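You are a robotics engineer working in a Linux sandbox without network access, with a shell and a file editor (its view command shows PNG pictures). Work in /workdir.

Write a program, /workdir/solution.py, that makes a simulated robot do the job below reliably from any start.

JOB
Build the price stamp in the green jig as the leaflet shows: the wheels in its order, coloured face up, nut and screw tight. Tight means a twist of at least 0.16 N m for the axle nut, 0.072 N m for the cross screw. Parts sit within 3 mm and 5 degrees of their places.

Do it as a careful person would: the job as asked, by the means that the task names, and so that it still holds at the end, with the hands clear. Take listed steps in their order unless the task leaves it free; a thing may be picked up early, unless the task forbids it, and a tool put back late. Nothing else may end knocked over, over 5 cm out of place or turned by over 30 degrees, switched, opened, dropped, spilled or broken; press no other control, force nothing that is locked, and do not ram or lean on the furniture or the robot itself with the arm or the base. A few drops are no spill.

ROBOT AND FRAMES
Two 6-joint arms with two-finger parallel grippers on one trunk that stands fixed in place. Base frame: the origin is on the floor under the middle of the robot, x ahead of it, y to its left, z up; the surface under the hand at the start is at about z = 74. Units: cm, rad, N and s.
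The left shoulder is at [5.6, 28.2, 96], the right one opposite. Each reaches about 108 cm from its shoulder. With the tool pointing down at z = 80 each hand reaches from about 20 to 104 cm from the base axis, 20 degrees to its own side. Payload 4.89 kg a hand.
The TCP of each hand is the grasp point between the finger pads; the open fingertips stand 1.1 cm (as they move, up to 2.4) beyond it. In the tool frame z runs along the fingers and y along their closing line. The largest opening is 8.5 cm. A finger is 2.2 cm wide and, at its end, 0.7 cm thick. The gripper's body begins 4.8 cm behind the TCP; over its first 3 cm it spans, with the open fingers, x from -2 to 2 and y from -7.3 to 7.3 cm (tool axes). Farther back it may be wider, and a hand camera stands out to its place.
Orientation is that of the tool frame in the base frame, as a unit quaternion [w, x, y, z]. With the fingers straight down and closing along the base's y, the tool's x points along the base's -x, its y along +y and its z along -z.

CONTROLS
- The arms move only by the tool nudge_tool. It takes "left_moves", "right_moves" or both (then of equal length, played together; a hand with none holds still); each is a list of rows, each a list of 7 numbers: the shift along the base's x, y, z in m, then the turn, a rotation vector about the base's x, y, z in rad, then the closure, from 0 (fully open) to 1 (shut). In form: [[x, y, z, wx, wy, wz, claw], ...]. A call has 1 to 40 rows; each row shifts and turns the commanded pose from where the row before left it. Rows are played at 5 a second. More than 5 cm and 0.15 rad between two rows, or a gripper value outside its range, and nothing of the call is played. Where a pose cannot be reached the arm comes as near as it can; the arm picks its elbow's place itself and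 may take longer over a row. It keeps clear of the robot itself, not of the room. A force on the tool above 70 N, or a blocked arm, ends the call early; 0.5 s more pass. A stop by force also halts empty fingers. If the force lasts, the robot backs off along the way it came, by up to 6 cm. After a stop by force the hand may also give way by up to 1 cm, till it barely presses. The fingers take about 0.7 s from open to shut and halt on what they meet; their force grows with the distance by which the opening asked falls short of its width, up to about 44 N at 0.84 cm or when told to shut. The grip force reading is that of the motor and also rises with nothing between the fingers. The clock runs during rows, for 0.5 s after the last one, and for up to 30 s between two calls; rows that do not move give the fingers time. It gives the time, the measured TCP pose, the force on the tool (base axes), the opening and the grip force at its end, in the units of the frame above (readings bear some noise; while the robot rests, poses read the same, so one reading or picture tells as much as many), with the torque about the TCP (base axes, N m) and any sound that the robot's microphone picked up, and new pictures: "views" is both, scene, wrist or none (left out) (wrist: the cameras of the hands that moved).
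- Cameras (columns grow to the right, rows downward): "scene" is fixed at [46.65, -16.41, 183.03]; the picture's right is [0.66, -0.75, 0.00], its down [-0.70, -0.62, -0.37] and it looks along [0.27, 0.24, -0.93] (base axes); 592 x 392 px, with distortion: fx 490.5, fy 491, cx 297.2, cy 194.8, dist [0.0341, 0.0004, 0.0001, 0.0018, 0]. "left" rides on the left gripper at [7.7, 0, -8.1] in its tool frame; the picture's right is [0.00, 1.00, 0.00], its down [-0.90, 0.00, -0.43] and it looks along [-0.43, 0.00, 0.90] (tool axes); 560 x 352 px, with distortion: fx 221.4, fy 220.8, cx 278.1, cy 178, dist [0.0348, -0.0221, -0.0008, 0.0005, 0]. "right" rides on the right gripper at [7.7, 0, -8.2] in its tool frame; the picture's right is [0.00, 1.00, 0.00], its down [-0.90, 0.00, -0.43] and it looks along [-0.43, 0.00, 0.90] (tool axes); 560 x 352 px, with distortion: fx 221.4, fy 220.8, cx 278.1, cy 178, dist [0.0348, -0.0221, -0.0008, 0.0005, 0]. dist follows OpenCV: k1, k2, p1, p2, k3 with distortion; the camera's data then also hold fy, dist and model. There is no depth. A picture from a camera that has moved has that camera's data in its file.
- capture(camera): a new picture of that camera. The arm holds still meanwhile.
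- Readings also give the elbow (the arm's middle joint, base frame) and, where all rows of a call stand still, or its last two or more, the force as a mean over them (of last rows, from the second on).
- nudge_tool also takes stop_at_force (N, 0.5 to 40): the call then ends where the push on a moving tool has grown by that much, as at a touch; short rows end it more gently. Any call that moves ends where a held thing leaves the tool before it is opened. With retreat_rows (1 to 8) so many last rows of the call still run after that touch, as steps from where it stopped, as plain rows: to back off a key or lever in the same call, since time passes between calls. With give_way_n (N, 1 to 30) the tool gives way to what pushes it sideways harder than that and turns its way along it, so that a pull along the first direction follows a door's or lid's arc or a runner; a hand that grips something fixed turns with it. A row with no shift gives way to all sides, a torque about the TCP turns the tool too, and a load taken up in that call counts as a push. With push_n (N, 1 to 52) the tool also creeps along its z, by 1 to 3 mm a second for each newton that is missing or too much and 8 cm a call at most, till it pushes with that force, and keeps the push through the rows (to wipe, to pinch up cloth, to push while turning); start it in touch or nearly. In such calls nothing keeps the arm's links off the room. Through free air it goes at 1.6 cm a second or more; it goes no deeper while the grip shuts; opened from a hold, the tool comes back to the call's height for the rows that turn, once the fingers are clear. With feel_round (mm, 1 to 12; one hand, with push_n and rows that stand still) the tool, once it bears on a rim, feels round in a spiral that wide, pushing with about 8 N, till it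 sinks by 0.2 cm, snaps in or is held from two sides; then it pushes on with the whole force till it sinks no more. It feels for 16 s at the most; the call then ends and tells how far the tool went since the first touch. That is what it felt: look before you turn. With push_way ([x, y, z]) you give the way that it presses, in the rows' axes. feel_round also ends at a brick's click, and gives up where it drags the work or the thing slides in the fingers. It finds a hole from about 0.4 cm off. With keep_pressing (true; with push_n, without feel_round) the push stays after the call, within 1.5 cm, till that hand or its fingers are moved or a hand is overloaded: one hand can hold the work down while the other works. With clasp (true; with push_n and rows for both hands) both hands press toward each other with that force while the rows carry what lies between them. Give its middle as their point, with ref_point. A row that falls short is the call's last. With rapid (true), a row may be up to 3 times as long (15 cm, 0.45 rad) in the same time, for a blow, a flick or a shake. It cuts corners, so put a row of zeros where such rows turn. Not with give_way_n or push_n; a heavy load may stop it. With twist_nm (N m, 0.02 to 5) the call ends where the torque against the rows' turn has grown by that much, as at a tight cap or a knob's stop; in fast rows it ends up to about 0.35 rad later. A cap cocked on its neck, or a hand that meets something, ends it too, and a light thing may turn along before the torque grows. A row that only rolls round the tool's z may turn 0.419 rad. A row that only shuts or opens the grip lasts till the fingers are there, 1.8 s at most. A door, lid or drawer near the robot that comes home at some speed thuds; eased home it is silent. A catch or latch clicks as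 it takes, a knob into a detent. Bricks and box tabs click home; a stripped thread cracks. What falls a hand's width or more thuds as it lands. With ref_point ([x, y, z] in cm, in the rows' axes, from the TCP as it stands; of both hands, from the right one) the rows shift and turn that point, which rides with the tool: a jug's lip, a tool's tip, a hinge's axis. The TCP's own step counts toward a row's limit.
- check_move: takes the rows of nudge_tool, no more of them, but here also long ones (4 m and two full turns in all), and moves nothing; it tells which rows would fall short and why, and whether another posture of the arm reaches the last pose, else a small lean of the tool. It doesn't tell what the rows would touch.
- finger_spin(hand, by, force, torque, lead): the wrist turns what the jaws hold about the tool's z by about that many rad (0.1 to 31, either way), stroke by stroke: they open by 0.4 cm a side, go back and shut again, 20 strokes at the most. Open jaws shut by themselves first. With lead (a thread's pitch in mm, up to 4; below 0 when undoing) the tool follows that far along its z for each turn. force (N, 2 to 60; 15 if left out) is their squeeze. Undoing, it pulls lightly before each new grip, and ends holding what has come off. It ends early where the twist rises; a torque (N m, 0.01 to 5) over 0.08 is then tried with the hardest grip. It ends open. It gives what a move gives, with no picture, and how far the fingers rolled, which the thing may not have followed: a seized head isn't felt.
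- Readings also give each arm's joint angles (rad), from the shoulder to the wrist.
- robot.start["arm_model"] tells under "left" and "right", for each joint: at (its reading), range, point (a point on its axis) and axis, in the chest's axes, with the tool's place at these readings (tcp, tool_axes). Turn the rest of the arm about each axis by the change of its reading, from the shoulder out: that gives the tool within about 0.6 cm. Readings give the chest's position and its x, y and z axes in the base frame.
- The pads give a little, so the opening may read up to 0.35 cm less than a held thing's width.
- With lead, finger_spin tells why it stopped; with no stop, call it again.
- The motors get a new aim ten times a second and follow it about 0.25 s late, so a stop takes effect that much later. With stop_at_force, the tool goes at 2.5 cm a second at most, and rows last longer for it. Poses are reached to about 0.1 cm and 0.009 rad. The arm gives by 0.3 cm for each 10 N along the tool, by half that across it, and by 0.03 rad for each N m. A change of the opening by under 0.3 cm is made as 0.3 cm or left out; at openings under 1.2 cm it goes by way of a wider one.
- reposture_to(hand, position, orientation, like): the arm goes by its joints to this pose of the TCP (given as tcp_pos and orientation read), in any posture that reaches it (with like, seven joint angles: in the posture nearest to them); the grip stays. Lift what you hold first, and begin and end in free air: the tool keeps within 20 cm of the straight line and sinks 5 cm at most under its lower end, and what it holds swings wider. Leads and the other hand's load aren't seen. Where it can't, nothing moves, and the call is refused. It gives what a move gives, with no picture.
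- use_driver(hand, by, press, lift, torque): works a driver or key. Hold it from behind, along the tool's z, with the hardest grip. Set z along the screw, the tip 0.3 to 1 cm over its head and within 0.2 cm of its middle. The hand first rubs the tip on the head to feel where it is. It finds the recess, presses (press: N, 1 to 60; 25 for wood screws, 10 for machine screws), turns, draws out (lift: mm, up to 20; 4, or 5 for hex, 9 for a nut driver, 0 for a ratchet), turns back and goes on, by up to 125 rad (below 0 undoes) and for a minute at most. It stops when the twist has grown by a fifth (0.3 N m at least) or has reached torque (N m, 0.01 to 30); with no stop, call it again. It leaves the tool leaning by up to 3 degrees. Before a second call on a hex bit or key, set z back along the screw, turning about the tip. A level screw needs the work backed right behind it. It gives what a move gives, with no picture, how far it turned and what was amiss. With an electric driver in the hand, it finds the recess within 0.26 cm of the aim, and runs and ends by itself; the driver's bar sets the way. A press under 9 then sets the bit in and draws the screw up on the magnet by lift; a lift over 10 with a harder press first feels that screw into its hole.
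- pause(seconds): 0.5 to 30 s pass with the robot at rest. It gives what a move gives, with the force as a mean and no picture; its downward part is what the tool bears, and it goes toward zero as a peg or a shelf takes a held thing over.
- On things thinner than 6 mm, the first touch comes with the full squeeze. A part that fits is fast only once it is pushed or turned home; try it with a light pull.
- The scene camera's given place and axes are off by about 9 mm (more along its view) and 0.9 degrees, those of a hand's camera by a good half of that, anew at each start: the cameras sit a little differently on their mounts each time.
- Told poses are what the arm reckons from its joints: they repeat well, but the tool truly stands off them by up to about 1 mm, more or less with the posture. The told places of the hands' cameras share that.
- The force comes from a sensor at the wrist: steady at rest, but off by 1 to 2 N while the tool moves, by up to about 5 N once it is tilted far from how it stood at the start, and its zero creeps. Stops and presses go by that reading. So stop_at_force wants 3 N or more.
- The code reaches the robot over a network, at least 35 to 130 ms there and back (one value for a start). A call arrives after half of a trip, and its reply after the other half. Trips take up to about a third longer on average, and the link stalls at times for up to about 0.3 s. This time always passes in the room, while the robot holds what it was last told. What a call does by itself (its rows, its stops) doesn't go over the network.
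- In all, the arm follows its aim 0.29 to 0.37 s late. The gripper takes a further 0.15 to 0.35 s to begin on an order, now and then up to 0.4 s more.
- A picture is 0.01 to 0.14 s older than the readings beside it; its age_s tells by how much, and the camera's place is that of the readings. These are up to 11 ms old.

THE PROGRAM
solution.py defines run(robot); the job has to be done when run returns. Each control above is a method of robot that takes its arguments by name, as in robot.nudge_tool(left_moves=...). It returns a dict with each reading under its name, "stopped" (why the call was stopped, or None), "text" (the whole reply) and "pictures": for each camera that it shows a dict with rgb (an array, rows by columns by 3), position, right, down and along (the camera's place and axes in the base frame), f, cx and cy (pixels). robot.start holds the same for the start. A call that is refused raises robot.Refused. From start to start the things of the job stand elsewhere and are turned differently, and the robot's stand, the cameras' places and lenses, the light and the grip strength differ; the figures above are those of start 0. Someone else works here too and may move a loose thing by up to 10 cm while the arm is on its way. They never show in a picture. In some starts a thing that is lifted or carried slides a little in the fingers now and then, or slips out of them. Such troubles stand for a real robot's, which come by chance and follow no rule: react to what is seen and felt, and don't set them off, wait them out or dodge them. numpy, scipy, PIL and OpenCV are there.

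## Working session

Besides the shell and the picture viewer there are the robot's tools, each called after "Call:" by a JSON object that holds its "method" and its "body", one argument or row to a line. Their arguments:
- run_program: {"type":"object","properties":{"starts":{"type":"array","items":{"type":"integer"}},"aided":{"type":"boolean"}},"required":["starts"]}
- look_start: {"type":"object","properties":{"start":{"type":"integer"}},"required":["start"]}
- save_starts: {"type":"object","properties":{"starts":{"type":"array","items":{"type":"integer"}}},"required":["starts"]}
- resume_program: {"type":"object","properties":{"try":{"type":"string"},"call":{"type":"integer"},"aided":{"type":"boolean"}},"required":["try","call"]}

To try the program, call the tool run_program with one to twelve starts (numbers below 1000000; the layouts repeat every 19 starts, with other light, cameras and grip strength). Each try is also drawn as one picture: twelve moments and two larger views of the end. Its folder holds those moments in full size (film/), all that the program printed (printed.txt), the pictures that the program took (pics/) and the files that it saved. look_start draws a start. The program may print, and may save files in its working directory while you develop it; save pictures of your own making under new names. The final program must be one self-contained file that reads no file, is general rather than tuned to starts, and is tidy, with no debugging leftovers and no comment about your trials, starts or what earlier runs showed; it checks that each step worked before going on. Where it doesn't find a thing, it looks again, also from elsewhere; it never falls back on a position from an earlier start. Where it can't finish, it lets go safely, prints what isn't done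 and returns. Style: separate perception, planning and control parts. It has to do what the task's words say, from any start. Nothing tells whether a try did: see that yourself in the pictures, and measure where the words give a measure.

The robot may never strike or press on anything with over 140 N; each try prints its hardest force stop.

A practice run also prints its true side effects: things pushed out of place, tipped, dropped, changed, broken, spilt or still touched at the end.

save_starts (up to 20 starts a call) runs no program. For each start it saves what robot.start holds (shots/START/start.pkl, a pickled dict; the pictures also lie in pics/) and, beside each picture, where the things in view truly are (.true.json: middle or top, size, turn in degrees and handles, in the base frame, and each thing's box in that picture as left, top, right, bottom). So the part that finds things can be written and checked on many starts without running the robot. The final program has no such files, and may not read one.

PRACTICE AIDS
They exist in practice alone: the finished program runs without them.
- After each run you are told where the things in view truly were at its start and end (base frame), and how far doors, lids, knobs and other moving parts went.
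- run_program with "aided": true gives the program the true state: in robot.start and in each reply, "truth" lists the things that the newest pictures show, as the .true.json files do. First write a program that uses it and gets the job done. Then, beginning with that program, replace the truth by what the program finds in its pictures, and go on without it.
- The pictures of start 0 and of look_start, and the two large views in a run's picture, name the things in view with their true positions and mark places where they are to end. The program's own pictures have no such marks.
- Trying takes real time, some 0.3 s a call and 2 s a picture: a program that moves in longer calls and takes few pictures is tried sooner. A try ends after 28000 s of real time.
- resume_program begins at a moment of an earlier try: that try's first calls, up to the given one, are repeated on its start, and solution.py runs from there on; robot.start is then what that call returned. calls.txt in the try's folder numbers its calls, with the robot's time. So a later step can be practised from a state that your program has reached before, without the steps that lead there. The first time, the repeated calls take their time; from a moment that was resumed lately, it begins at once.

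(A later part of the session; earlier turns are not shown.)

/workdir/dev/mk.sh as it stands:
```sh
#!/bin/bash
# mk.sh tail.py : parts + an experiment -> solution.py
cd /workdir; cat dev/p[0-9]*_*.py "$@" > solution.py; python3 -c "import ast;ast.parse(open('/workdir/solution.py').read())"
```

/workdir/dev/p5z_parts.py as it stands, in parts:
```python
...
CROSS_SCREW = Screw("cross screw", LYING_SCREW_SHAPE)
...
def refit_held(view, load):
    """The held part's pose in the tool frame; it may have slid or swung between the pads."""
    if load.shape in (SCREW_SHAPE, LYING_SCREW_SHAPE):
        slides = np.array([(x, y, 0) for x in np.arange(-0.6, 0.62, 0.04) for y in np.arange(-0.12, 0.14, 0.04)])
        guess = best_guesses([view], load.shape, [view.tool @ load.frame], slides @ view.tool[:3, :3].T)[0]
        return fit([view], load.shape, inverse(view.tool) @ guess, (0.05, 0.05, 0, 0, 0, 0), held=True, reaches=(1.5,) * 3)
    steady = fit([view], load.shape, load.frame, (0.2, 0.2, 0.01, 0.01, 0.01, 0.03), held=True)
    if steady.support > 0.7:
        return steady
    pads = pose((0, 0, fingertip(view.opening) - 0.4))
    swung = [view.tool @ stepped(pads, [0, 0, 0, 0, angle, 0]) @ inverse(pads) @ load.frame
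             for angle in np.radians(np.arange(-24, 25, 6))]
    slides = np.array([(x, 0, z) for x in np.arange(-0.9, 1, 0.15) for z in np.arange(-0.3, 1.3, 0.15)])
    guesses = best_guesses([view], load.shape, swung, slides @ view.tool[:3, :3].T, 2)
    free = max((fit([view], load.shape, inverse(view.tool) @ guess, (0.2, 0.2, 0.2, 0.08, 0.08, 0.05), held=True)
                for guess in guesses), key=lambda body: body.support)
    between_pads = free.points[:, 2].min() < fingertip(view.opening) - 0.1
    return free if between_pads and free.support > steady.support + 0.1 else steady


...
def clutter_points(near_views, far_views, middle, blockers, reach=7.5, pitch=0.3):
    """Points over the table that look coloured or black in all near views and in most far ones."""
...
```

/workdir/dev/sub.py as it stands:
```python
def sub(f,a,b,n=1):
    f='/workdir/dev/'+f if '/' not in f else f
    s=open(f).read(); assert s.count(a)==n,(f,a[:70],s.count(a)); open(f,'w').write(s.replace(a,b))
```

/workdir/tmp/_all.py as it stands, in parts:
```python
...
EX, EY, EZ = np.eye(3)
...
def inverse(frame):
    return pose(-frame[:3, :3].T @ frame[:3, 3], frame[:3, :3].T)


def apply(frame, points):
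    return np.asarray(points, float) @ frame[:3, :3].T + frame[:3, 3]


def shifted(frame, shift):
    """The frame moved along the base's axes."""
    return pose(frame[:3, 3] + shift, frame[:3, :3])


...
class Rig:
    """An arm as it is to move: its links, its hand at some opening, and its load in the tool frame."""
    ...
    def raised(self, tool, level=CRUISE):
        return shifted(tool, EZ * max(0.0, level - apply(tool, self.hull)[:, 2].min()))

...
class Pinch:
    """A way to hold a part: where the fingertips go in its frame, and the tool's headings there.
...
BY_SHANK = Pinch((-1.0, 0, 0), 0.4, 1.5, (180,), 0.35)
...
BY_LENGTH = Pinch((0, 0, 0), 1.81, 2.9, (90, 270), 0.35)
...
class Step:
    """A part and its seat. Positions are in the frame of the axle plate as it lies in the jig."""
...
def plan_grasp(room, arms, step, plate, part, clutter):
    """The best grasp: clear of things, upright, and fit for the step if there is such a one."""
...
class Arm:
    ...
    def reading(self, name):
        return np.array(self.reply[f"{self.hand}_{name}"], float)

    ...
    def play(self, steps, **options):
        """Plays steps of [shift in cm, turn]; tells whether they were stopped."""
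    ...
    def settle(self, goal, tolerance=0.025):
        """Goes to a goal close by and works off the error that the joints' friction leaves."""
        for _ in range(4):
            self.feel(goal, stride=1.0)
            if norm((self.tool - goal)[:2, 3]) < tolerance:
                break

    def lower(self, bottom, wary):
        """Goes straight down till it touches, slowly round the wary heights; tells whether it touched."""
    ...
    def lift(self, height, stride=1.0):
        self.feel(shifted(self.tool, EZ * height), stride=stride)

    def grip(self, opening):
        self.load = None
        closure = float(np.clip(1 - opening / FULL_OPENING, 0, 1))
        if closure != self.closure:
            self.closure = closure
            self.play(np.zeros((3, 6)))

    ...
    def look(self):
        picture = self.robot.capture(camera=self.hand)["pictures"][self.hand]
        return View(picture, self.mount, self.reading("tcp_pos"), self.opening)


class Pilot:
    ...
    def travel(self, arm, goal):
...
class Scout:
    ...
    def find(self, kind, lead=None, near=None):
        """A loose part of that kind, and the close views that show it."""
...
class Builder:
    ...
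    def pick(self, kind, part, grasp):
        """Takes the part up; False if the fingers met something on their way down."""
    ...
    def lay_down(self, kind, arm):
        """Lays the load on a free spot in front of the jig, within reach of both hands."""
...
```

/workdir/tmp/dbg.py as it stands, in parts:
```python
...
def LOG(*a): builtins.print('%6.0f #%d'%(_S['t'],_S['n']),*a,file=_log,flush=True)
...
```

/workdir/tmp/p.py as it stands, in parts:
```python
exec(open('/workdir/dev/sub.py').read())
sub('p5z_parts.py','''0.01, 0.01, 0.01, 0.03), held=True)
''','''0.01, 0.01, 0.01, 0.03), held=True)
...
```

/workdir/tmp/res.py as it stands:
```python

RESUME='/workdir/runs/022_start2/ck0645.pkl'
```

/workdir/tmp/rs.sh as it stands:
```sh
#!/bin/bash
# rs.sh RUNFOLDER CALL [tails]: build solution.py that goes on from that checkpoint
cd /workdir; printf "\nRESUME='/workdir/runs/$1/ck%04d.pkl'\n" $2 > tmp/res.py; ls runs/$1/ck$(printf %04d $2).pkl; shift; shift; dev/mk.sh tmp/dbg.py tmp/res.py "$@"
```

```bash
cd /workdir; python3 - <<'EOF'
exec(open('/workdir/dev/sub.py').read())
sub('p5z_parts.py','steady.support > 0.7:','steady.support > 0.58:')
EOF
cat > tmp/e13.py <<'EOF'

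def _tr(arm,tag):
    arm.look(); T={t['name']:t for t in _S['truth']}; t=T.get('cross screw',{})
    loc=apply(inverse(arm.tool),t['centre']) if t else None
    LOG('   ',tag,arm.opening,'z%.2f'%arm.tool[2,3],arm.reading('wrist_force'),loc,t.get('tilt'))
def _asm(self):
    step=self.steps[0]; R=self.right
    part,views=self.scout.find(CROSS_SCREW)
    cl=clutter_points(views,self.scout.survey_views,part.middle,[*self.room.easels,part])
    step.pinches=(BY_SHANK,BY_LENGTH); g=plan_grasp(self.room,[R],Step(CROSS_SCREW,(BY_LENGTH,),step.seat,step.ledges,step.aside,step.heading,step.thread,step.end_on),self.plate,part,cl)
    self.pick(CROSS_SCREW,part,g); lead=self.lay_down(CROSS_SCREW,R)
    for i in range(18):
        V=i%3
        part,views=self.scout.find(CROSS_SCREW,lead); lead=part
        pinch=Pinch((-0.8 if V==2 else -1.0,0,0),0.4,1.5,(180,),0.35)
        tool=part.frame@pinch.tool(math.pi,0); above=shifted(tool,EZ*3)
        self.pilot.travel(R,Rig(R,1.5).raised(above)); R.grip(1.5); self.pilot.travel(R,above); R.settle(above)
        R.lower(tool[2,3]-0.35,[tool[2,3]]); f=R.reading('wrist_force')
        if V==1: R.play([[0,0,0.06,0,0,0],[0]*6])
        R.grip(0); _tr(R,'V%d shut %s'%(V,f))
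        R.play([[0,0,0.3,0,0,0],[0]*6]); _tr(R,'up .3')
        R.lift(1.7,0.5); _tr(R,'up 2')
        if R.opening>0.2: R.lower(tool[2,3]-0.35,[tool[2,3]])
        R.grip(1.5); R.lift(2.0)
Builder.assemble=_asm
EOF
tmp/rs.sh 029_start49 591 tmp/e13.py
```

```text
runs/029_start49/ck0591.pkl
```

Call:
{"method": "resume_program", "body": {
  "try": "029_start49",
  "call": 591,
  "aided": true
}}

```text
start 49: the program ran to its end; ended at 2251 s after 498 calls; force stops 0; side effects: none; picture: runs/030_start49/film.png
truly, at the start (base frame, cm): axle plate middle [50.7, 3.7, 78.2], turned -177.0 degrees; handle block middle [76.9, 13.8, 76.8], turned 129.0 degrees; cover plate middle [53.2, -9.4, 75.5], turned -86.0 degrees; type wheel middle [61.8, 61.0, 74.4], turned 57.0 degrees; spacer middle [75.2, 49.7, 75.5], turned -89.0 degrees; type wheel middle [59.6, 20.5, 74.4], turned 173.0 degrees; spacer middle [75.3, 43.9, 75.5], turned -89.0 degrees; type wheel middle [67.5, 40.7, 74.9], turned 166.0 degrees; spacer middle [75.5, 38.1, 75.5], turned -89.0 degrees; type wheel middle [48.2, 15.8, 74.4], turned 123.0 degrees; spacer middle [75.6, 32.3, 75.5], turned -89.0 degrees; type wheel middle [96.1, 47.0, 74.4], turned -153.0 degrees; axle nut middle [65.4, 2.8, 74.7], turned 153.0 degrees; cross screw middle [69.9, -23.9, 74.8], turned -48.0 degrees; frame tray middle [60.1, -15.5, 75.1], turned -86.0 degrees; stubby screwdriver middle [53.9, -20.9, 76.1], turned -86.0 degrees
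truly, at the end (base frame, cm): axle plate middle [69.8, 16.2, 79.2], turned -90.0 degrees; handle block middle [69.9, 11.1, 78.5], turned -89.0 degrees; cover plate middle [69.8, 16.2, 81.8], turned -89.0 degrees; type wheel middle [69.8, 18.5, 75.8], turned -123.0 degrees; type wheel middle [69.9, 18.5, 77.1], turned 106.0 degrees; type wheel middle [69.8, 18.5, 78.4], turned 40.0 degrees; type wheel middle [69.8, 18.5, 79.7], turned 109.0 degrees; type wheel middle [69.8, 18.5, 81.0], turned 159.0 degrees; axle nut middle [69.8, 18.5, 82.7], turned -104.0 degrees; cross screw middle [55.6, 13.0, 74.3], turned -25.0 degrees; stubby screwdriver middle [53.9, -20.9, 76.1], turned -86.0 degrees; letter s block middle [62.0, -42.9, 75.7], turned -94.0 degrees; letter y block middle [62.0, -48.3, 75.7], turned -90.0 degrees; frame tray middle [60.1, -15.5, 75.1], turned -86.0 degrees; type wheel tray middle [67.8, 40.8, 74.8], turned -89.0 degrees; letter t block middle [68.8, -42.9, 75.7], turned -86.0 degrees
built
```

```bash
cd /workdir; grep -e " V[012] " -e " up " runs/030*/log.txt | sed -e 's/^ *[0-9]* #[0-9]* *//' -e 's/  */ /g' | paste - - - | cut -c1-260
```

```text
V0 shut [0.4 0.9 0.4] 0.41 z76.55 [0.2 0.1 2.8] [0.95 0.02 2.25] 79	up .3 0.0 z76.93 [0.1 0.7 1.2] [0.94 0.17 2.63] 79	up 2 0.0 z78.60 [ 0.3 1.1 -0.1] [0.99 0.13 4.3 ] 80
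V1 shut [0. 0.5 0.8] 0.41 z76.51 [0.1 0.5 0.2] [ 1.03 -0.03 2.11] 80	up .3 0.41 z76.73 [ 0. 0.4 -0.1] [ 1.03 -0.02 2.13] 80	up 2 0.41 z78.49 [ 0.1 0.6 -0.5] [ 1.01 -0.02 2.19] 80
V2 shut [0.1 0.7 0.4] 0.36 z76.43 [ 0.2 0.6 -0.1] [0.81 0.02 2.03] 80	up .3 0.36 z76.75 [ 0. 0.5 -0.4] [0.82 0.02 2.05] 80	up 2 0.36 z78.45 [ 0.2 0.9 -0.3] [0.79 0.01 2.05] 80
V0 shut [0.1 0.7 1.1] 0.41 z76.41 [0.2 0.6 0.2] [ 1. -0.06 2.01] 80	up .3 0.41 z76.73 [0.2 0.9 0.1] [ 1.02 -0.05 2.03] 80	up 2 0.41 z78.42 [ 0.3 0.7 -0.4] [ 1.01 -0.06 2.02] 80
V1 shut [0.1 0.9 0.7] 0.36 z76.43 [ 0.2 1.2 -0.2] [1.04 0.02 2.03] 80	up .3 0.36 z76.75 [ 0.3 0.9 -0.3] [1.04 0.01 2.05] 80	up 2 0.36 z78.44 [ 0. 0.8 -0.5] [ 1.03 -0. 2.04] 80
V2 shut [-0.2 0.6 0.4] 0.41 z76.41 [-0.2 1. 0.2] [ 0.84 -0. 2.01] 80	up .3 0.41 z76.74 [ 0. 0.9 -0.3] [ 0.84 -0.02 2.04] 80	up 2 0.41 z78.43 [-0.3 0.8 -0.4] [0.84 0. 2.03] 80
V0 shut [-0.2 1. 0.7] 0.41 z76.43 [-0.2 0.9 0.4] [ 0.91 -0.08 2.13] 80	up .3 0.41 z76.73 [0.2 0.9 0. ] [ 0.88 -0.05 2.13] 80	up 2 0.41 z78.38 [ 0.2 0.9 -0.4] [ 0.9 -0.06 2.08] 80
V1 shut [-0.2 0.9 1.1] 0.41 z76.52 [-0.1 1. 0.7] [ 0.98 -0.03 2.13] 81	up .3 0.41 z76.79 [ 0. 1. -0.2] [ 0.97 -0.04 2.2 ] 81	up 2 0.41 z78.49 [ 0.2 1.4 -0.4] [ 0.97 -0.02 2.2 ] 81
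V2 shut [0.4 1. 0.1] 0.36 z76.43 [ 0.1 1. -0.1] [ 0.81 -0.04 2.03] 79	up .3 0.36 z76.73 [-0.1 0.8 -0.3] [ 0.8 -0.04 2.03] 79	up 2 0.36 z78.40 [-0.1 0.9 -0.4] [ 0.82 -0.06 2.1 ] 79
V0 shut [-0.4 0.8 0.9] 0.41 z76.41 [-0.2 0.8 0.3] [ 1.01 -0.05 2.01] 80	up .3 0.41 z76.73 [-0.2 0.5 -0.3] [ 1. -0.08 2.03] 80	up 2 0.41 z78.42 [-0.1 0.5 -0.8] [ 0.99 -0.07 2.02] 80
V1 shut [-0.4 0.8 0.9] 0.41 z76.51 [ 0. 0.7 -0.3] [ 1.03 -0.04 2.1 ] 80	up .3 0.41 z76.72 [ 0.1 0.7 -0.3] [ 1.03 -0.03 2.11] 80	up 2 0.41 z78.46 [ 0. 0.6 -0.4] [ 0.95 -0.04 2.16] 80
V2 shut [-0.4 0.9 0.6] 0.41 z76.43 [-0.1 1.2 -0.1] [0.83 0.05 2.03] 80	up .3 0.41 z76.71 [0. 1.3 0.1] [0.83 0.03 2.01] 80	up 2 0.41 z78.43 [ 0.1 0.8 -0.1] [0.81 0.03 2.03] 80
V0 shut [0.1 0.2 0.6] 0.41 z76.44 [0.1 0.3 0.2] [ 0.96 -0.05 2.04] 79	up .3 0.41 z76.74 [ 0.1 0. -0.4] [ 0.97 -0.06 2.04] 79	up 2 0.41 z78.42 [-0.1 0.8 0.2] [ 0.96 -0.04 2.01] 80
V1 shut [0.2 0. 0.7] 0.41 z76.54 [0.9 0.2 2.5] [0.95 0. 2.23] 80	up .3 0.0 z76.92 [0.3 0.2 1.5] [1.01 0.28 2.61] 79	up 2 0.0 z78.55 [ 0.1 0.8 -0.2] [1.06 0.2 4.24] 80
V2 shut [0.2 0.2 0.5] 0.36 z76.42 [0.3 0.5 0.2] [0.79 0.05 1.92] 93	up .3 0.36 z76.72 [ 0.3 0.6 -0.4] [ 0.83 -0.06 1.92] 93	up 2 0.36 z78.41 [ 0.2 0.6 -0.3] [0.81 0.04 1.91] 93
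V0 shut [-0.2 0.6 1.3] 0.41 z76.43 [-0.2 0.4 0.7] [ 0.92 -0.03 2.03] 80	up .3 0.41 z76.73 [-0.1 0.9 0. ] [ 0.93 -0.05 2.03] 80	up 2 0.41 z78.41 [-0.1 0.7 -0.2] [ 0.91 -0.05 2.11] 80
V1 shut [0.1 0.6 1. ] 0.27 z76.69 [-0.1 -0.6 3.8] [ 0.97 -0.01 2.39] 80	up .3 0.0 z76.91 [-0.1 0.2 1.3] [1.04 0.21 2.61] 79	up 2 0.0 z78.62 [ 0.1 -0.1 -0.2] [1.01 0.19 4.32] 80
V2 shut [0.4 0.6 1. ] 0.41 z76.42 [0.2 0.4 0.7] [ 0.78 -0.08 2.02] 80	up .3 0.41 z76.72 [-0.1 0.7 0.3] [ 0.78 -0.07 2.02] 80	up 2 0.41 z78.40 [0.1 0.4 0.2] [0.73 0.01 2.1 ] 80
```

```bash
cd /workdir; ls; ls dev tmp | head -100; wc -l dev/p*.py; cat dev/mk.sh
```

```text
dev
pics
runs
shots
solution.py
start0
tmp
dev:
explib.py
mk.sh
p0_geometry.py
p1_camera.py
p2_solids.py
p3_models.py
p4_fitting.py
p5_finding.py
p5z_parts.py
p6_kinematics.py
p7_planning.py
p8_arm.py
p9_control.py
sub.py
util.py
view.py
xlib.py

tmp:
_all.py
a.png
b.png
c1.py
cal.pkl
dbg.py
e1.py
e10.py
e11.py
e12.py
e13.py
e2.py
e3.py
e4.py
e5.py
e6.py
e7.py
e8.py
e9.py
leaf.pkl
lg.sh
m0.pkl
m0.png
m1.png
m2.png
m5.pkl
m6.pkl
meas.py
o1
o2
p.py
res.py
rs.sh
st.py
t1.py
t10.py
t11.py
t12.py
t13.py
t14.py
t15.py
t16.py
t17.py
t18.py
t19.py
t2.py
t20.py
t21.py
t22.py
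t23.py
t24.py
t25.py
t26.py
t3.py
t30.py
t31.py
t32.py
t33.py
t34.py
t35.py
t36.py
t37.py
t38.py
t39.py
t4.py
t40.py
t41.py
t42.py
t5.py
t6.py
t7.py
t8.py
t9.py
v.py
    81 dev/p0_geometry.py
    75 dev/p1_camera.py
   124 dev/p2_solids.py
    71 dev/p3_models.py
   203 dev/p4_fitting.py
   171 dev/p5_finding.py
   310 dev/p5z_parts.py
    77 dev/p6_kinematics.py
   346 dev/p7_planning.py
   147 dev/p8_arm.py
   489 dev/p9_control.py
  2094 total
#!/bin/bash
# mk.sh tail.py : parts + an experiment -> solution.py
cd /workdir; cat dev/p[0-9]*_*.py "$@" > solution.py; python3 -c "import ast;ast.parse(open('/workdir/solution.py').read())"
```

```bash
cd /workdir; cat dev/p9_control.py
```

```text
# ======================================================================================
# Control: looking round
# ======================================================================================

# Where each hand surveys from: offsets from the jig's middle, heading and tilt (degrees)
SURVEY = {"left": [(-25, 0, 0, 0), (-2, 3, 0, 0), (-2, 28, 0, 0), (8, 35, 15, 20), (-25, 28, 0, 0), (-20, 30, 75, 20)],
          "right": [(-25, -5, 0, 0), (-2, -8, 0, 0), (-2, -28, 0, 0), (8, -38, 0, 20), (-2, -46, 0, 0), (-25, -35, 0, 0)]}
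# How the jig is viewed for calibration: heading, tilt, distance, and aim to the side
CALIBRATION = [(0, 0, 32, 0), (0, 0, 23, -10), (0, 0, 23, 10), (0, 25, 26, 0),
               (60, 0, 23, 0), (100, 0, 30, 0), (-60, 0, 23, 0), (-100, 0, 30, 0)]


class Scout:
    """Takes the cameras round and finds things with them."""

    def __init__(self, pilot):
        self.pilot, self.room, self.arms = pilot, pilot.room, pilot.arms
        self.survey_views, self.taken = [], []

    def get_bearings(self):
        """Finds the jig, the leaflet and the walls, and calibrates both cameras on the jig."""
        views, jig, leaflet = [], None, None
        for x, y, z in ((48, 24, 104), (44, 14, 110), (54, 30, 108)):
            for arm in self.arms:
                for tool in (pose((x, y * arm.side, z), DOWN),
                             pose((x + 4, y * arm.side, z), tool_axes(rad(-15 * arm.side), rad(28)))):
                    views.append(self.pilot.view_from(arm, tool))
            jig = find_jig(views) if jig is None else jig
            leaflet = None if jig is None else find_leaflet(views[1::2], jig)
            if leaflet is not None:
                break
        else:
            raise Setback("the jig and its leaflet were not found")
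        self.room.jig, self.room.easels = Body(JIG_SHAPE, jig), [Body(EASEL_SHAPE, leaflet)]
        for arm in reversed(self.arms):
            views += self.calibrate(arm)
        self.room.easels = [Body(EASEL_SHAPE, refit_leaflet(views, leaflet))]
        walls = (find_wall(views, self.room.jig.frame, outward, np.arange(near, far, 0.3), self.room.easels)
                 for outward, near, far in ((-EX, 35, 85), (EY, 20, 60)))
        self.room.walls = [(normal, offset - 1) for normal, offset in filter(None, walls)]

    def calibrate(self, arm):
        views = []
        for further in (0, 4):
            middle = apply(self.room.jig.frame, (5, 0, 1))
            tools = (viewpoint(self.room, arm, middle + EY * aside, rad(heading), distance + further, rad(tilt), CRUISE + 1)
                     for heading, tilt, distance, aside in CALIBRATION)
            views += [self.pilot.view_from(arm, tool) for tool in tools if tool is not None]
            jig = calibrate(views, self.room.jig.frame) if len(views) > 3 else None
            if jig and jig.support > 0.5:
                self.room.jig = jig
                return views
        raise Setback(f"the {arm.hand} camera could not be calibrated on the jig")

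    def read_leaflet(self):
        leaflet, arm, views = self.room.easels[0].frame, self.arms[0], []
        for x, heading, distance in ((3, 0, 32), (12, -15, 28), (-6, 10, 30), (3, 0, 40)):
            tool = viewpoint(self.room, arm, apply(leaflet @ SHEET, (x, 25, 1)), rad(heading), distance, rad(48), CRUISE)
            if tool is not None:
                views.append(self.pilot.view_from(arm, tool))
                order = read_wheel_order(views, refit_leaflet(views, leaflet))
                if order:
                    return order
        raise Setback("the order of the wheels could not be read from the leaflet")

    def survey(self, height=98.0, shift=(0.0, 0.0)):
        middle = apply(self.room.jig.frame, (5, 0, 0))[:2] + shift
        self.survey_views, self.taken = [], []
        for arm in sorted(self.arms, key=lambda arm: arm not in self.pilot.busy):
            for x, y, heading, tilt in SURVEY[arm.hand]:
                tools = (pose((*(middle + (x - back, y - arm.side * back)), height), tool_axes(rad(heading), rad(tilt)))
                         for back in (0, 4, 8, 12))
                tool = next((tool for tool in tools if self.room.admits(Rig(arm, FULL_OPENING), tool)), None)
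                if tool is not None:
                    self.survey_views.append(self.pilot.view_from(arm, tool))

    def close_views(self, target, distance, blockers, heading=None):
        for arm in self.pilot.nearest_first(target):
            first = arm.linkage.bearing(pose(target, DOWN)) - rad(35) if heading is None else heading
            tools = close_viewpoints(self.room, arm, target, distance, first, blockers)
            if tools:
                return [self.pilot.view_from(arm, tool) for tool in tools]
        return []

    def inspect(self, kind, lead, follow=True):
        """Looks closely at a lead, and round it if the part has been moved; gives (part, views) or None."""
        blockers = self.room.blockers(self.room.strays.get(kind))
        views = self.close_views(lead.middle, kind.distance, all_but_jig(blockers))
        if not views:
            return None
        part = kind.grounded(views, kind.examine(views, kind.seed(lead.frame), blockers).frame, blockers)
        if part.support > kind.least_support:
            return part, views
        nearby = candidates(kind, views[-1:], blockers, self.room.holds, 4) if follow else []
        if nearby and nearby[0].support > kind.least_support - 0.1:
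            return self.inspect(kind, nearby[0], False)
        return None

    def searches(self, kind, near):
        """Sets of views to search, with what stood in them and is gone: near a point, then ever new surveys."""
        if near is not None:
            yield self.close_views(np.array([*near[:2], TABLE + 1.0]), 28, []), []
        if kind is not CROSS_SCREW:
            yield self.survey_views, self.taken
        for height, shift in ((93, (0, 0)), (99, (-7, 6)), (91, (5, -6))):
            self.survey(height, shift)
            yield self.survey_views, []

    def find(self, kind, lead=None, near=None):
        """A loose part of that kind, and the close views that show it."""
        found = lead and self.inspect(kind, lead)
        searches = self.searches(kind, near)
        while not found:
            views, gone = next(searches, (None, None))
            if views is None:
                raise Setback(f"no {kind.name} was found")
            blockers = self.room.blockers(self.room.strays.get(kind)) + gone
            leads = [body for body in candidates(kind, views, blockers, self.room.holds)[:4] if body.support > 0.33]
            found = next(filter(None, (self.inspect(kind, body) for body in leads)), None)
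        if kind in self.room.strays:
            self.room.strays[kind] = found[0]
        return found

    def check(self, part, rise=0.0):
        """Where a part of the stamp truly sits; it is sought up to that far above its pose."""
        views = self.close_views(part.middle, 21, [], yaw_of(self.room.jig.frame) + rad(55))
        return refit_placed(views, part, rise, self.room.blockers(part)), views


# ======================================================================================
# Control: building the stamp
# ======================================================================================

ATTEMPTS = 12
PECKS = [np.array([radius * math.cos(angle), radius * math.sin(angle), 0])
         for radius, start in ((1, 0), (1.73, 30), (2, 0)) for angle in np.radians(start + np.array([0, 180, 60, 240, 120, 300]))]


class Builder:
    def __init__(self, robot):
        self.left, self.right = self.arms = [Arm(robot, hand) for hand in ("left", "right")]
        self.room = Room()
        self.pilot = Pilot(self.arms, self.room)
        self.scout = Scout(self.pilot)
        self.plate = None
        self.steps = None
        self.first_places = {}
        self.screw_tight = False

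    def prepare(self):
        self.scout.get_bearings()
        self.steps = assembly_steps(self.scout.read_leaflet())
        self.plate = self.room.jig.frame @ pose((0, 0, JIG_TOP + 0.02))
        self.scout.survey()
        self.clear_the_jig(*self.steps[:2])

    def assemble(self):
        while self.steps:
            self.persist(self.steps[0], self.use_screwdriver if self.steps[0].kind is SCREWDRIVER else self.mount)
            self.steps.pop(0)
        self.square_handle()

    def left_to_do(self):
        if self.steps is None:
            return "the whole stamp"
        return ", ".join([*(step.kind.name for step in self.steps), "squaring the handle"])

    def clear_the_jig(self, plate_step, block_step):
        """Notes where the two tall parts stand, and takes the block away if it lies on the jig."""
        for kind in (AXLE_PLATE, HANDLE_BLOCK):
            self.room.strays[kind], _ = self.scout.find(kind)
        if plate_step.kind.shape.depth(apply(inverse(self.plate), self.room.strays[HANDLE_BLOCK].points) * (1, 1, 0.05)).max() > -1.5:
            self.persist(block_step, None)

    def persist(self, step, mount):
        """Gets a part and mounts it, or lays it aside; after a setback it is sought anew."""
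        lead, near, touched = self.room.strays.get(step.kind), None, np.zeros((0, 3))
        misplaced = None
        for _ in range(ATTEMPTS):
            part, views = misplaced or self.scout.find(step.kind, lead, near)
            blockers = [*self.room.easels, part]
            clutter = clutter_points(views, self.scout.survey_views, part.middle, blockers)
            lead, near, misplaced = part, None, None
            try:
                grasp = plan_grasp(self.room, self.pilot.nearest_first(part.middle), step, self.plate, part,
                                   np.vstack([clutter, touched]))
                if not self.pick(step.kind, part, grasp):
                    touched = np.vstack([touched, self.back_off(grasp)])
                elif mount and grasp.direct:
                    misplaced = mount(step, grasp.arm)
                    if not misplaced:
                        return
                else:
                    lead = self.lay_down(step.kind, grasp.arm)
                    if not mount:
                        return
            except Setback as setback:
                print(f"{step.kind.name}: {setback}; trying again")
                lead, near = self.recover(step, lead)
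        raise Setback(f"the {step.kind.name} could not be fitted")

    def recover(self, step, lead):
        """Empties the hands; tells where to look for the part: (a lead, a point)."""
        if self.left.load and self.left.load.shape is DRIVER_SHAPE:
            with contextlib.suppress(Setback):
                self.hand_back(step)
        near = None
        for arm in self.arms:
            if arm.load:
                with contextlib.suppress(Setback):
                    lead = self.lay_down(step.kind, arm)
            if arm.load:
                raise Impasse(f"the {step.kind.name} could not be laid down")
            if arm.lost_at is not None:
                arm.release()
                lead, near, arm.lost_at = None, arm.lost_at, None
        return lead, near

    def pick(self, kind, part, grasp):
        """Takes the part up; False if the fingers met something on their way down."""
        arm, pinch, level = grasp.arm, grasp.pinch, grasp.tool[2, 3]
        above = shifted(grasp.tool, EZ * (part.points[:, 2].max() - apply(part.frame, pinch.point)[2] + 2.2))
        self.pilot.travel(arm, Rig(arm, pinch.opening).raised(above))
        arm.grip(pinch.opening)
        self.pilot.travel(arm, above)
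        arm.settle(above)
        again = fit([arm.look()], part.shape, part.frame, (0.1, 0.1, 0.02, 0, 0, 0.02), blockers=self.room.blockers(part))
        if again.support < 0.35 or norm(again.middle - part.middle) > 0.35:
            raise Setback("it is no longer where it was seen")
        self.first_places.setdefault(kind, part.frame)
        touched = arm.lower(level - pinch.sink, [level])
        if touched and arm.tool[2, 3] > level + 0.25:
            return False
        arm.take(pinch, part.shape, part.frame)
        self.scout.taken.append(part)
        self.room.strays.pop(kind, None)
        arm.lift(2.0, 0.5)
        return True

    @staticmethod
    def back_off(grasp):
        """Lifts the hand off what it met; gives points there for the next plan to avoid."""
        arm, half = grasp.arm, grasp.arm.opening / 2
        tips = apply(arm.tool, [(0, side * (half + 0.35), fingertip(arm.opening)) for side in (-1, 1)])
        arm.lift(2.0)
        return tips

    def set_down(self, arm, goal):
        self.pilot.travel(arm, shifted(goal, EZ * 3))
        arm.lower(goal[2, 3] - 1.2, [goal[2, 3]])

    def lay_down(self, kind, arm):
        """Lays the load on a free spot in front of the jig, within reach of both hands."""
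        middle = apply(self.room.jig.frame, (3, -20, 0))
        clutter = clutter_points([], self.scout.survey_views, middle, self.room.easels + self.scout.taken, 24, 0.6)
        for _ in range(3):
            goal = plan_laying(self.room, arm.rig, kind, clutter)
            self.set_down(arm, goal)
            part = Body(kind.shape, arm.tool @ arm.load.frame)
            if arm.tool[2, 3] < goal[2, 3] + 0.8:
                break
            clutter = np.vstack([clutter, part.points])
            arm.lift(2.0)
        else:
            arm.lower(goal[2, 3] - 1.2, [goal[2, 3]])
        arm.release()
        arm.lift(2.0)
        if kind in (AXLE_PLATE, HANDLE_BLOCK):
            self.room.strays[kind] = part
        return part

    def hand_over(self, step):
        """The right hand offers what it holds across, and the left takes it end on."""
        upright = step.kind.upright
        self.pilot.travel(self.right, plan_offering(self.room))
        self.right.load = refit_held(self.right.look(), self.right.load)
        part = Body(upright.shape, self.right.tool @ self.right.load.frame @ upright.frame)
        self.take_over(self.left, self.right, plan_taking(part.frame, step.end_on), step.end_on, part)

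    def hand_back(self, step):
        """The reverse of the hand-over."""
        pinch, upright = step.pinches[0], step.kind.upright
        offered = plan_offering(self.room) @ inverse(pinch.tool(math.pi, 0)) @ upright.frame
        self.pilot.travel(self.left, plan_taking(offered, step.end_on))
        self.left.load = refit_held(self.left.look(), self.left.load)
        part = Body(step.kind.shape, self.left.tool @ self.left.load.frame @ inverse(upright.frame))
        self.take_over(self.right, self.left, part.frame @ pinch.tool(math.pi, 0), pinch, part)

    def take_over(self, taker, giver, goal, pinch, part):
        def short_of(tool, distance):
            return tool @ pose((0, 0, -distance))

        taker.grip(pinch.opening)
        self.pilot.busy.add(taker)
        try:
            taker.move(short_of(goal, 14), short_of(goal, 6))
            taker.move(short_of(goal, 0.9), stride=0.5, stop_at_force=6)
            taker.settle(short_of(goal, 0.9))
            taker.feel(goal, stride=0.1, stop_at_force=4)
            taker.take(pinch, part.shape, part.frame)
            giver.release()
            giver.feel(short_of(giver.tool, 4), stride=0.5)
            giver.move(short_of(giver.tool, 8))
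        finally:
            taker.move(short_of(goal, 10), stride=2.0)

    def aim(self, step, arm):
        """From one picture of the load and the stamp: the tool's pose with the load in its seat."""
        view, taken = arm.look(), arm.load
        arm.load = refit_held(view, taken)
        slide = offset_between(taken.frame, arm.load.frame)
        if arm.load.support < 0.3 or norm(slide[:3]) > 0.35 or norm(slide[3:5]) > rad(4):
            raise Setback("it has shifted in the fingers")

        def refit(body):
            blockers = [*self.room.blockers(body), Body(arm.load.shape, view.tool @ arm.load.frame)]
            return fit([view], body.shape, body.frame, (0.3, 0.3, 0.01, 0, 0, 0.01), blockers=blockers)

        stamp = {body.shape: body for body in self.room.stamp}
        if step.kind is AXLE_PLATE:
            plate = refit(self.room.jig).frame @ pose((0, 0, JIG_TOP + 0.02))
        elif step.end_on:
            plate = refit(stamp[COVER_SHAPE]).frame @ pose((0, 0, -COVER_SEAT))
        else:
            plate = refit(stamp[AXLE_SHAPE]).frame
        if step.kind is COVER_PLATE:
            x, y, _ = (refit(stamp[BLOCK_SHAPE]).frame - plate)[:3, 3]
            plate = level_pose(plate[:3, 3], math.atan2(y, x))
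        return step.goal(plate, arm.load.frame)

    def mount(self, step, arm):
        """Brings the load into its seat and lets go. If it then sits wrong, gives (part, views)."""
        if step.end_on:
            self.hand_over(step)
            arm = self.left
        part, felt_home = self.insert(step, arm)
        arm.release()
        if step.thread:
            return self.screw_down(arm, part, step.thread)
        arm.feel(arm.rig.raised(arm.tool, self.plate[2, 3] + AXLE + 1), stride=0.7)
        with self.room.including(part):
            seen, views = self.scout.check(part, step.ledges[0])
        offset = offset_between(part.frame, seen.frame)
        if seen.support > 0.4 and norm(offset[:3]) < 0.27 and norm(offset[3:5]) < rad(1.3 if step.kind is AXLE_PLATE else 3.5):
            part.frame = level_pose((*seen.frame[:2, 3], part.frame[2, 3]), yaw_of(seen.frame))
        elif seen.support > 0.4:
            return seen, views
        elif not felt_home:
            arm.lost_at = part.middle
            raise Setback("it is not in its seat")
        self.room.stamp.append(part)
        if step.kind is AXLE_PLATE:
            self.plate = part.frame
        return None

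    def insert(self, step, arm):
        """Takes the load as far in as it goes. Gives the part as it is to sit, and whether it was felt to."""
        for _ in range(2):
            self.pilot.travel(arm, step.hover(self.plate, step.goal(self.plate, arm.load.frame)))
            goal, load = self.aim(step, arm), arm.load
            try:
                height = self.nest(arm, goal) if step.kind is AXLE_PLATE else self.feel_in(step, arm, goal)
            except Slip:
                arm.lost_at, height = None, math.inf
            held, seat = arm.tool @ load.frame, apply(self.plate, step.seat)
            if not arm.load or height < step.let_go_under:
                place = (*held[:2, 3], seat[2]) if step.thread else seat
                return Body(load.shape, level_pose(place, yaw_of(held))), height < 0.2
            arm.lift(2.0)
        raise Setback("it would not go in")

    @staticmethod
    def nest(arm, goal):
        """Sets the axle plate in its pocket. Gives the height at which it ends."""
        start, *way = plan_nesting(goal, arm.load.frame)
        arm.settle(start)
        arm.feel(*way, stride=0.1, turn=0.02, stop_at_force=20)
        return ((arm.tool - goal) @ arm.load.frame)[2, 3]

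    def feel_in(self, step, arm, goal):
        """Lowers the load; where it catches it is tried round about. Gives the height at which it ends."""
        overhang = max(0.0, fingertip(arm.opening) - arm.load.points[:, 2].max())
        level, wary = step.ledges[0] + 0.5, [goal[2, 3] + ledge for ledge in (*step.ledges, overhang)]
        bottom = max(goal[2, 3] - 0.3, self.plate[2, 3] + AXLE - PALM + 0.25)
        spot, pecks = shifted(goal, EZ * level), iter(())
        while True:
            arm.settle(spot)
            touched = arm.lower(bottom, wary)
            height = (arm.tool - goal)[2, 3]
            if height < overhang + 0.2 or not touched:
                return height - overhang
            if height < level - 0.2:
                entered = height < step.ledges[0] - 0.2
                level, middle = height, pose(arm.tool[:3, 3], goal[:3, :3])
                pecks = iter(PECKS[:6] if entered and step.on_axle else PECKS)
                pitch = 0.07 if entered else 0.12
            offset = next(pecks, None)
            if offset is None:
                return height
            arm.play([[0, 0, 0.25, 0, 0, 0]])
            spot = shifted(middle, offset * pitch + EZ * 0.25)

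    def screw_down(self, arm, part, thread):
        """Runs the part that was just set on its thread down with the fingers. The nut ends tight by that."""
        is_nut = part.shape is NUT_SHAPE
        arm.settle(level_pose(part.frame[:3, 3], split_axes(arm.tool[:3, :3])[0]) @ thread.pinch.tool(0, 0))
        spins, stops = 0, 0
        while spins < (8 if is_nut else 3) and stops < (2 if is_nut else 1):
            stops += arm.spin(thread.lead, thread.twist)
            if arm.opening < thread.pinch.width - 0.3:
                break
            spins += 1
        arm.release()
        arm.lift(3.0)
        if not spins:
            arm.lost_at = part.middle
            raise Setback("it is not on its thread")
        part.frame = shifted(part.frame, -EZ * thread.travel)
        self.room.stamp.append(part)
        if is_nut:
            seen, _ = self.scout.check(part, thread.travel)
            if not stops or seen.support > 0.4 and seen.frame[2, 3] > part.frame[2, 3] + 0.3:
                raise Impasse("the nut does not go home and tight")

    def use_screwdriver(self, step, arm):
        """Tightens the screw, and puts the screwdriver back where it lay."""
        if not self.screw_tight:
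            self.hand_over(step)
            for _ in range(4):
                self.pilot.travel(self.left, step.hover(self.plate, step.goal(self.plate, self.left.load.frame)))
                self.left.settle(self.aim(step, self.left))
                self.screw_tight = self.left.drive(SCREW_TWIST)
                self.left.lift(2.0)
                if self.screw_tight:
                    break
            else:
                raise Setback("the screw did not come tight")
            self.hand_back(step)
        self.set_down(arm, self.first_places[step.kind] @ inverse(refit_held(arm.look(), arm.load).frame))
        arm.release()
        arm.lift(3.0)

    def square_handle(self):
        """Tightening drags the block round on its pins; a pinch at the knob evens it out with the cover."""
        stamp = {body.shape: body for body in self.room.stamp}
        for tries_left in reversed(range(4)):
            block, views = self.scout.check(stamp[BLOCK_SHAPE])
            cover = refit_placed(views, stamp[COVER_SHAPE], 0.0, self.room.blockers(stamp[COVER_SHAPE]))
            if min(block.support, cover.support) < 0.45:
                raise Setback("the stamp is not seen to stand in its place")
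            skews = np.array([wrap(yaw_of(body.frame) - yaw_of(self.room.jig.frame)) for body in (block, cover)])
            if abs(skews.mean()) < rad(0.9) or not tries_left:
                break
            turn = -skews.mean() - math.copysign(rad(1.0), skews.mean())
            self.pinch_knob(level_pose((*block.frame[:2, 3], stamp[BLOCK_SHAPE].frame[2, 3]), yaw_of(block.frame) + turn))
        if abs(skews).max() > rad(4.5):
            raise Setback("the handle block stays askew")

    def pinch_knob(self, block):
        """Shuts the fingers where the knob of a block at that pose would be."""
        arm, goal = self.left, block @ BY_KNOB.tool(math.pi, 0)
        self.pilot.travel(arm, Rig(arm, BY_KNOB.opening).raised(goal))
        arm.grip(BY_KNOB.opening)
        self.pilot.travel(arm, shifted(goal, EZ * 3))
        arm.settle(shifted(goal, EZ * 3))
        if not arm.lower(goal[2, 3], [goal[2, 3]]):
            arm.grip(0)
            arm.release()
        arm.lift(3.0)

    def stand_back(self):
        """Sets down whatever is still held, and takes both hands out of the way."""
        for arm in self.arms:
            with contextlib.suppress(Setback):
                if arm.load:
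                    arm.lower(arm.tool[2, 3] + TABLE - apply(arm.tool, arm.load.points)[:, 2].min() - 0.5, [])
                    arm.release()
                self.pilot.park(arm)


def run(robot):
    builder = Builder(robot)
    try:
        builder.prepare()
        builder.assemble()
        print("The stamp is built.")
    except (Setback, Impasse, robot.Refused) as trouble:
        print(f"Stopped: {trouble}. Not done: {builder.left_to_do()}.")
    builder.stand_back()
```

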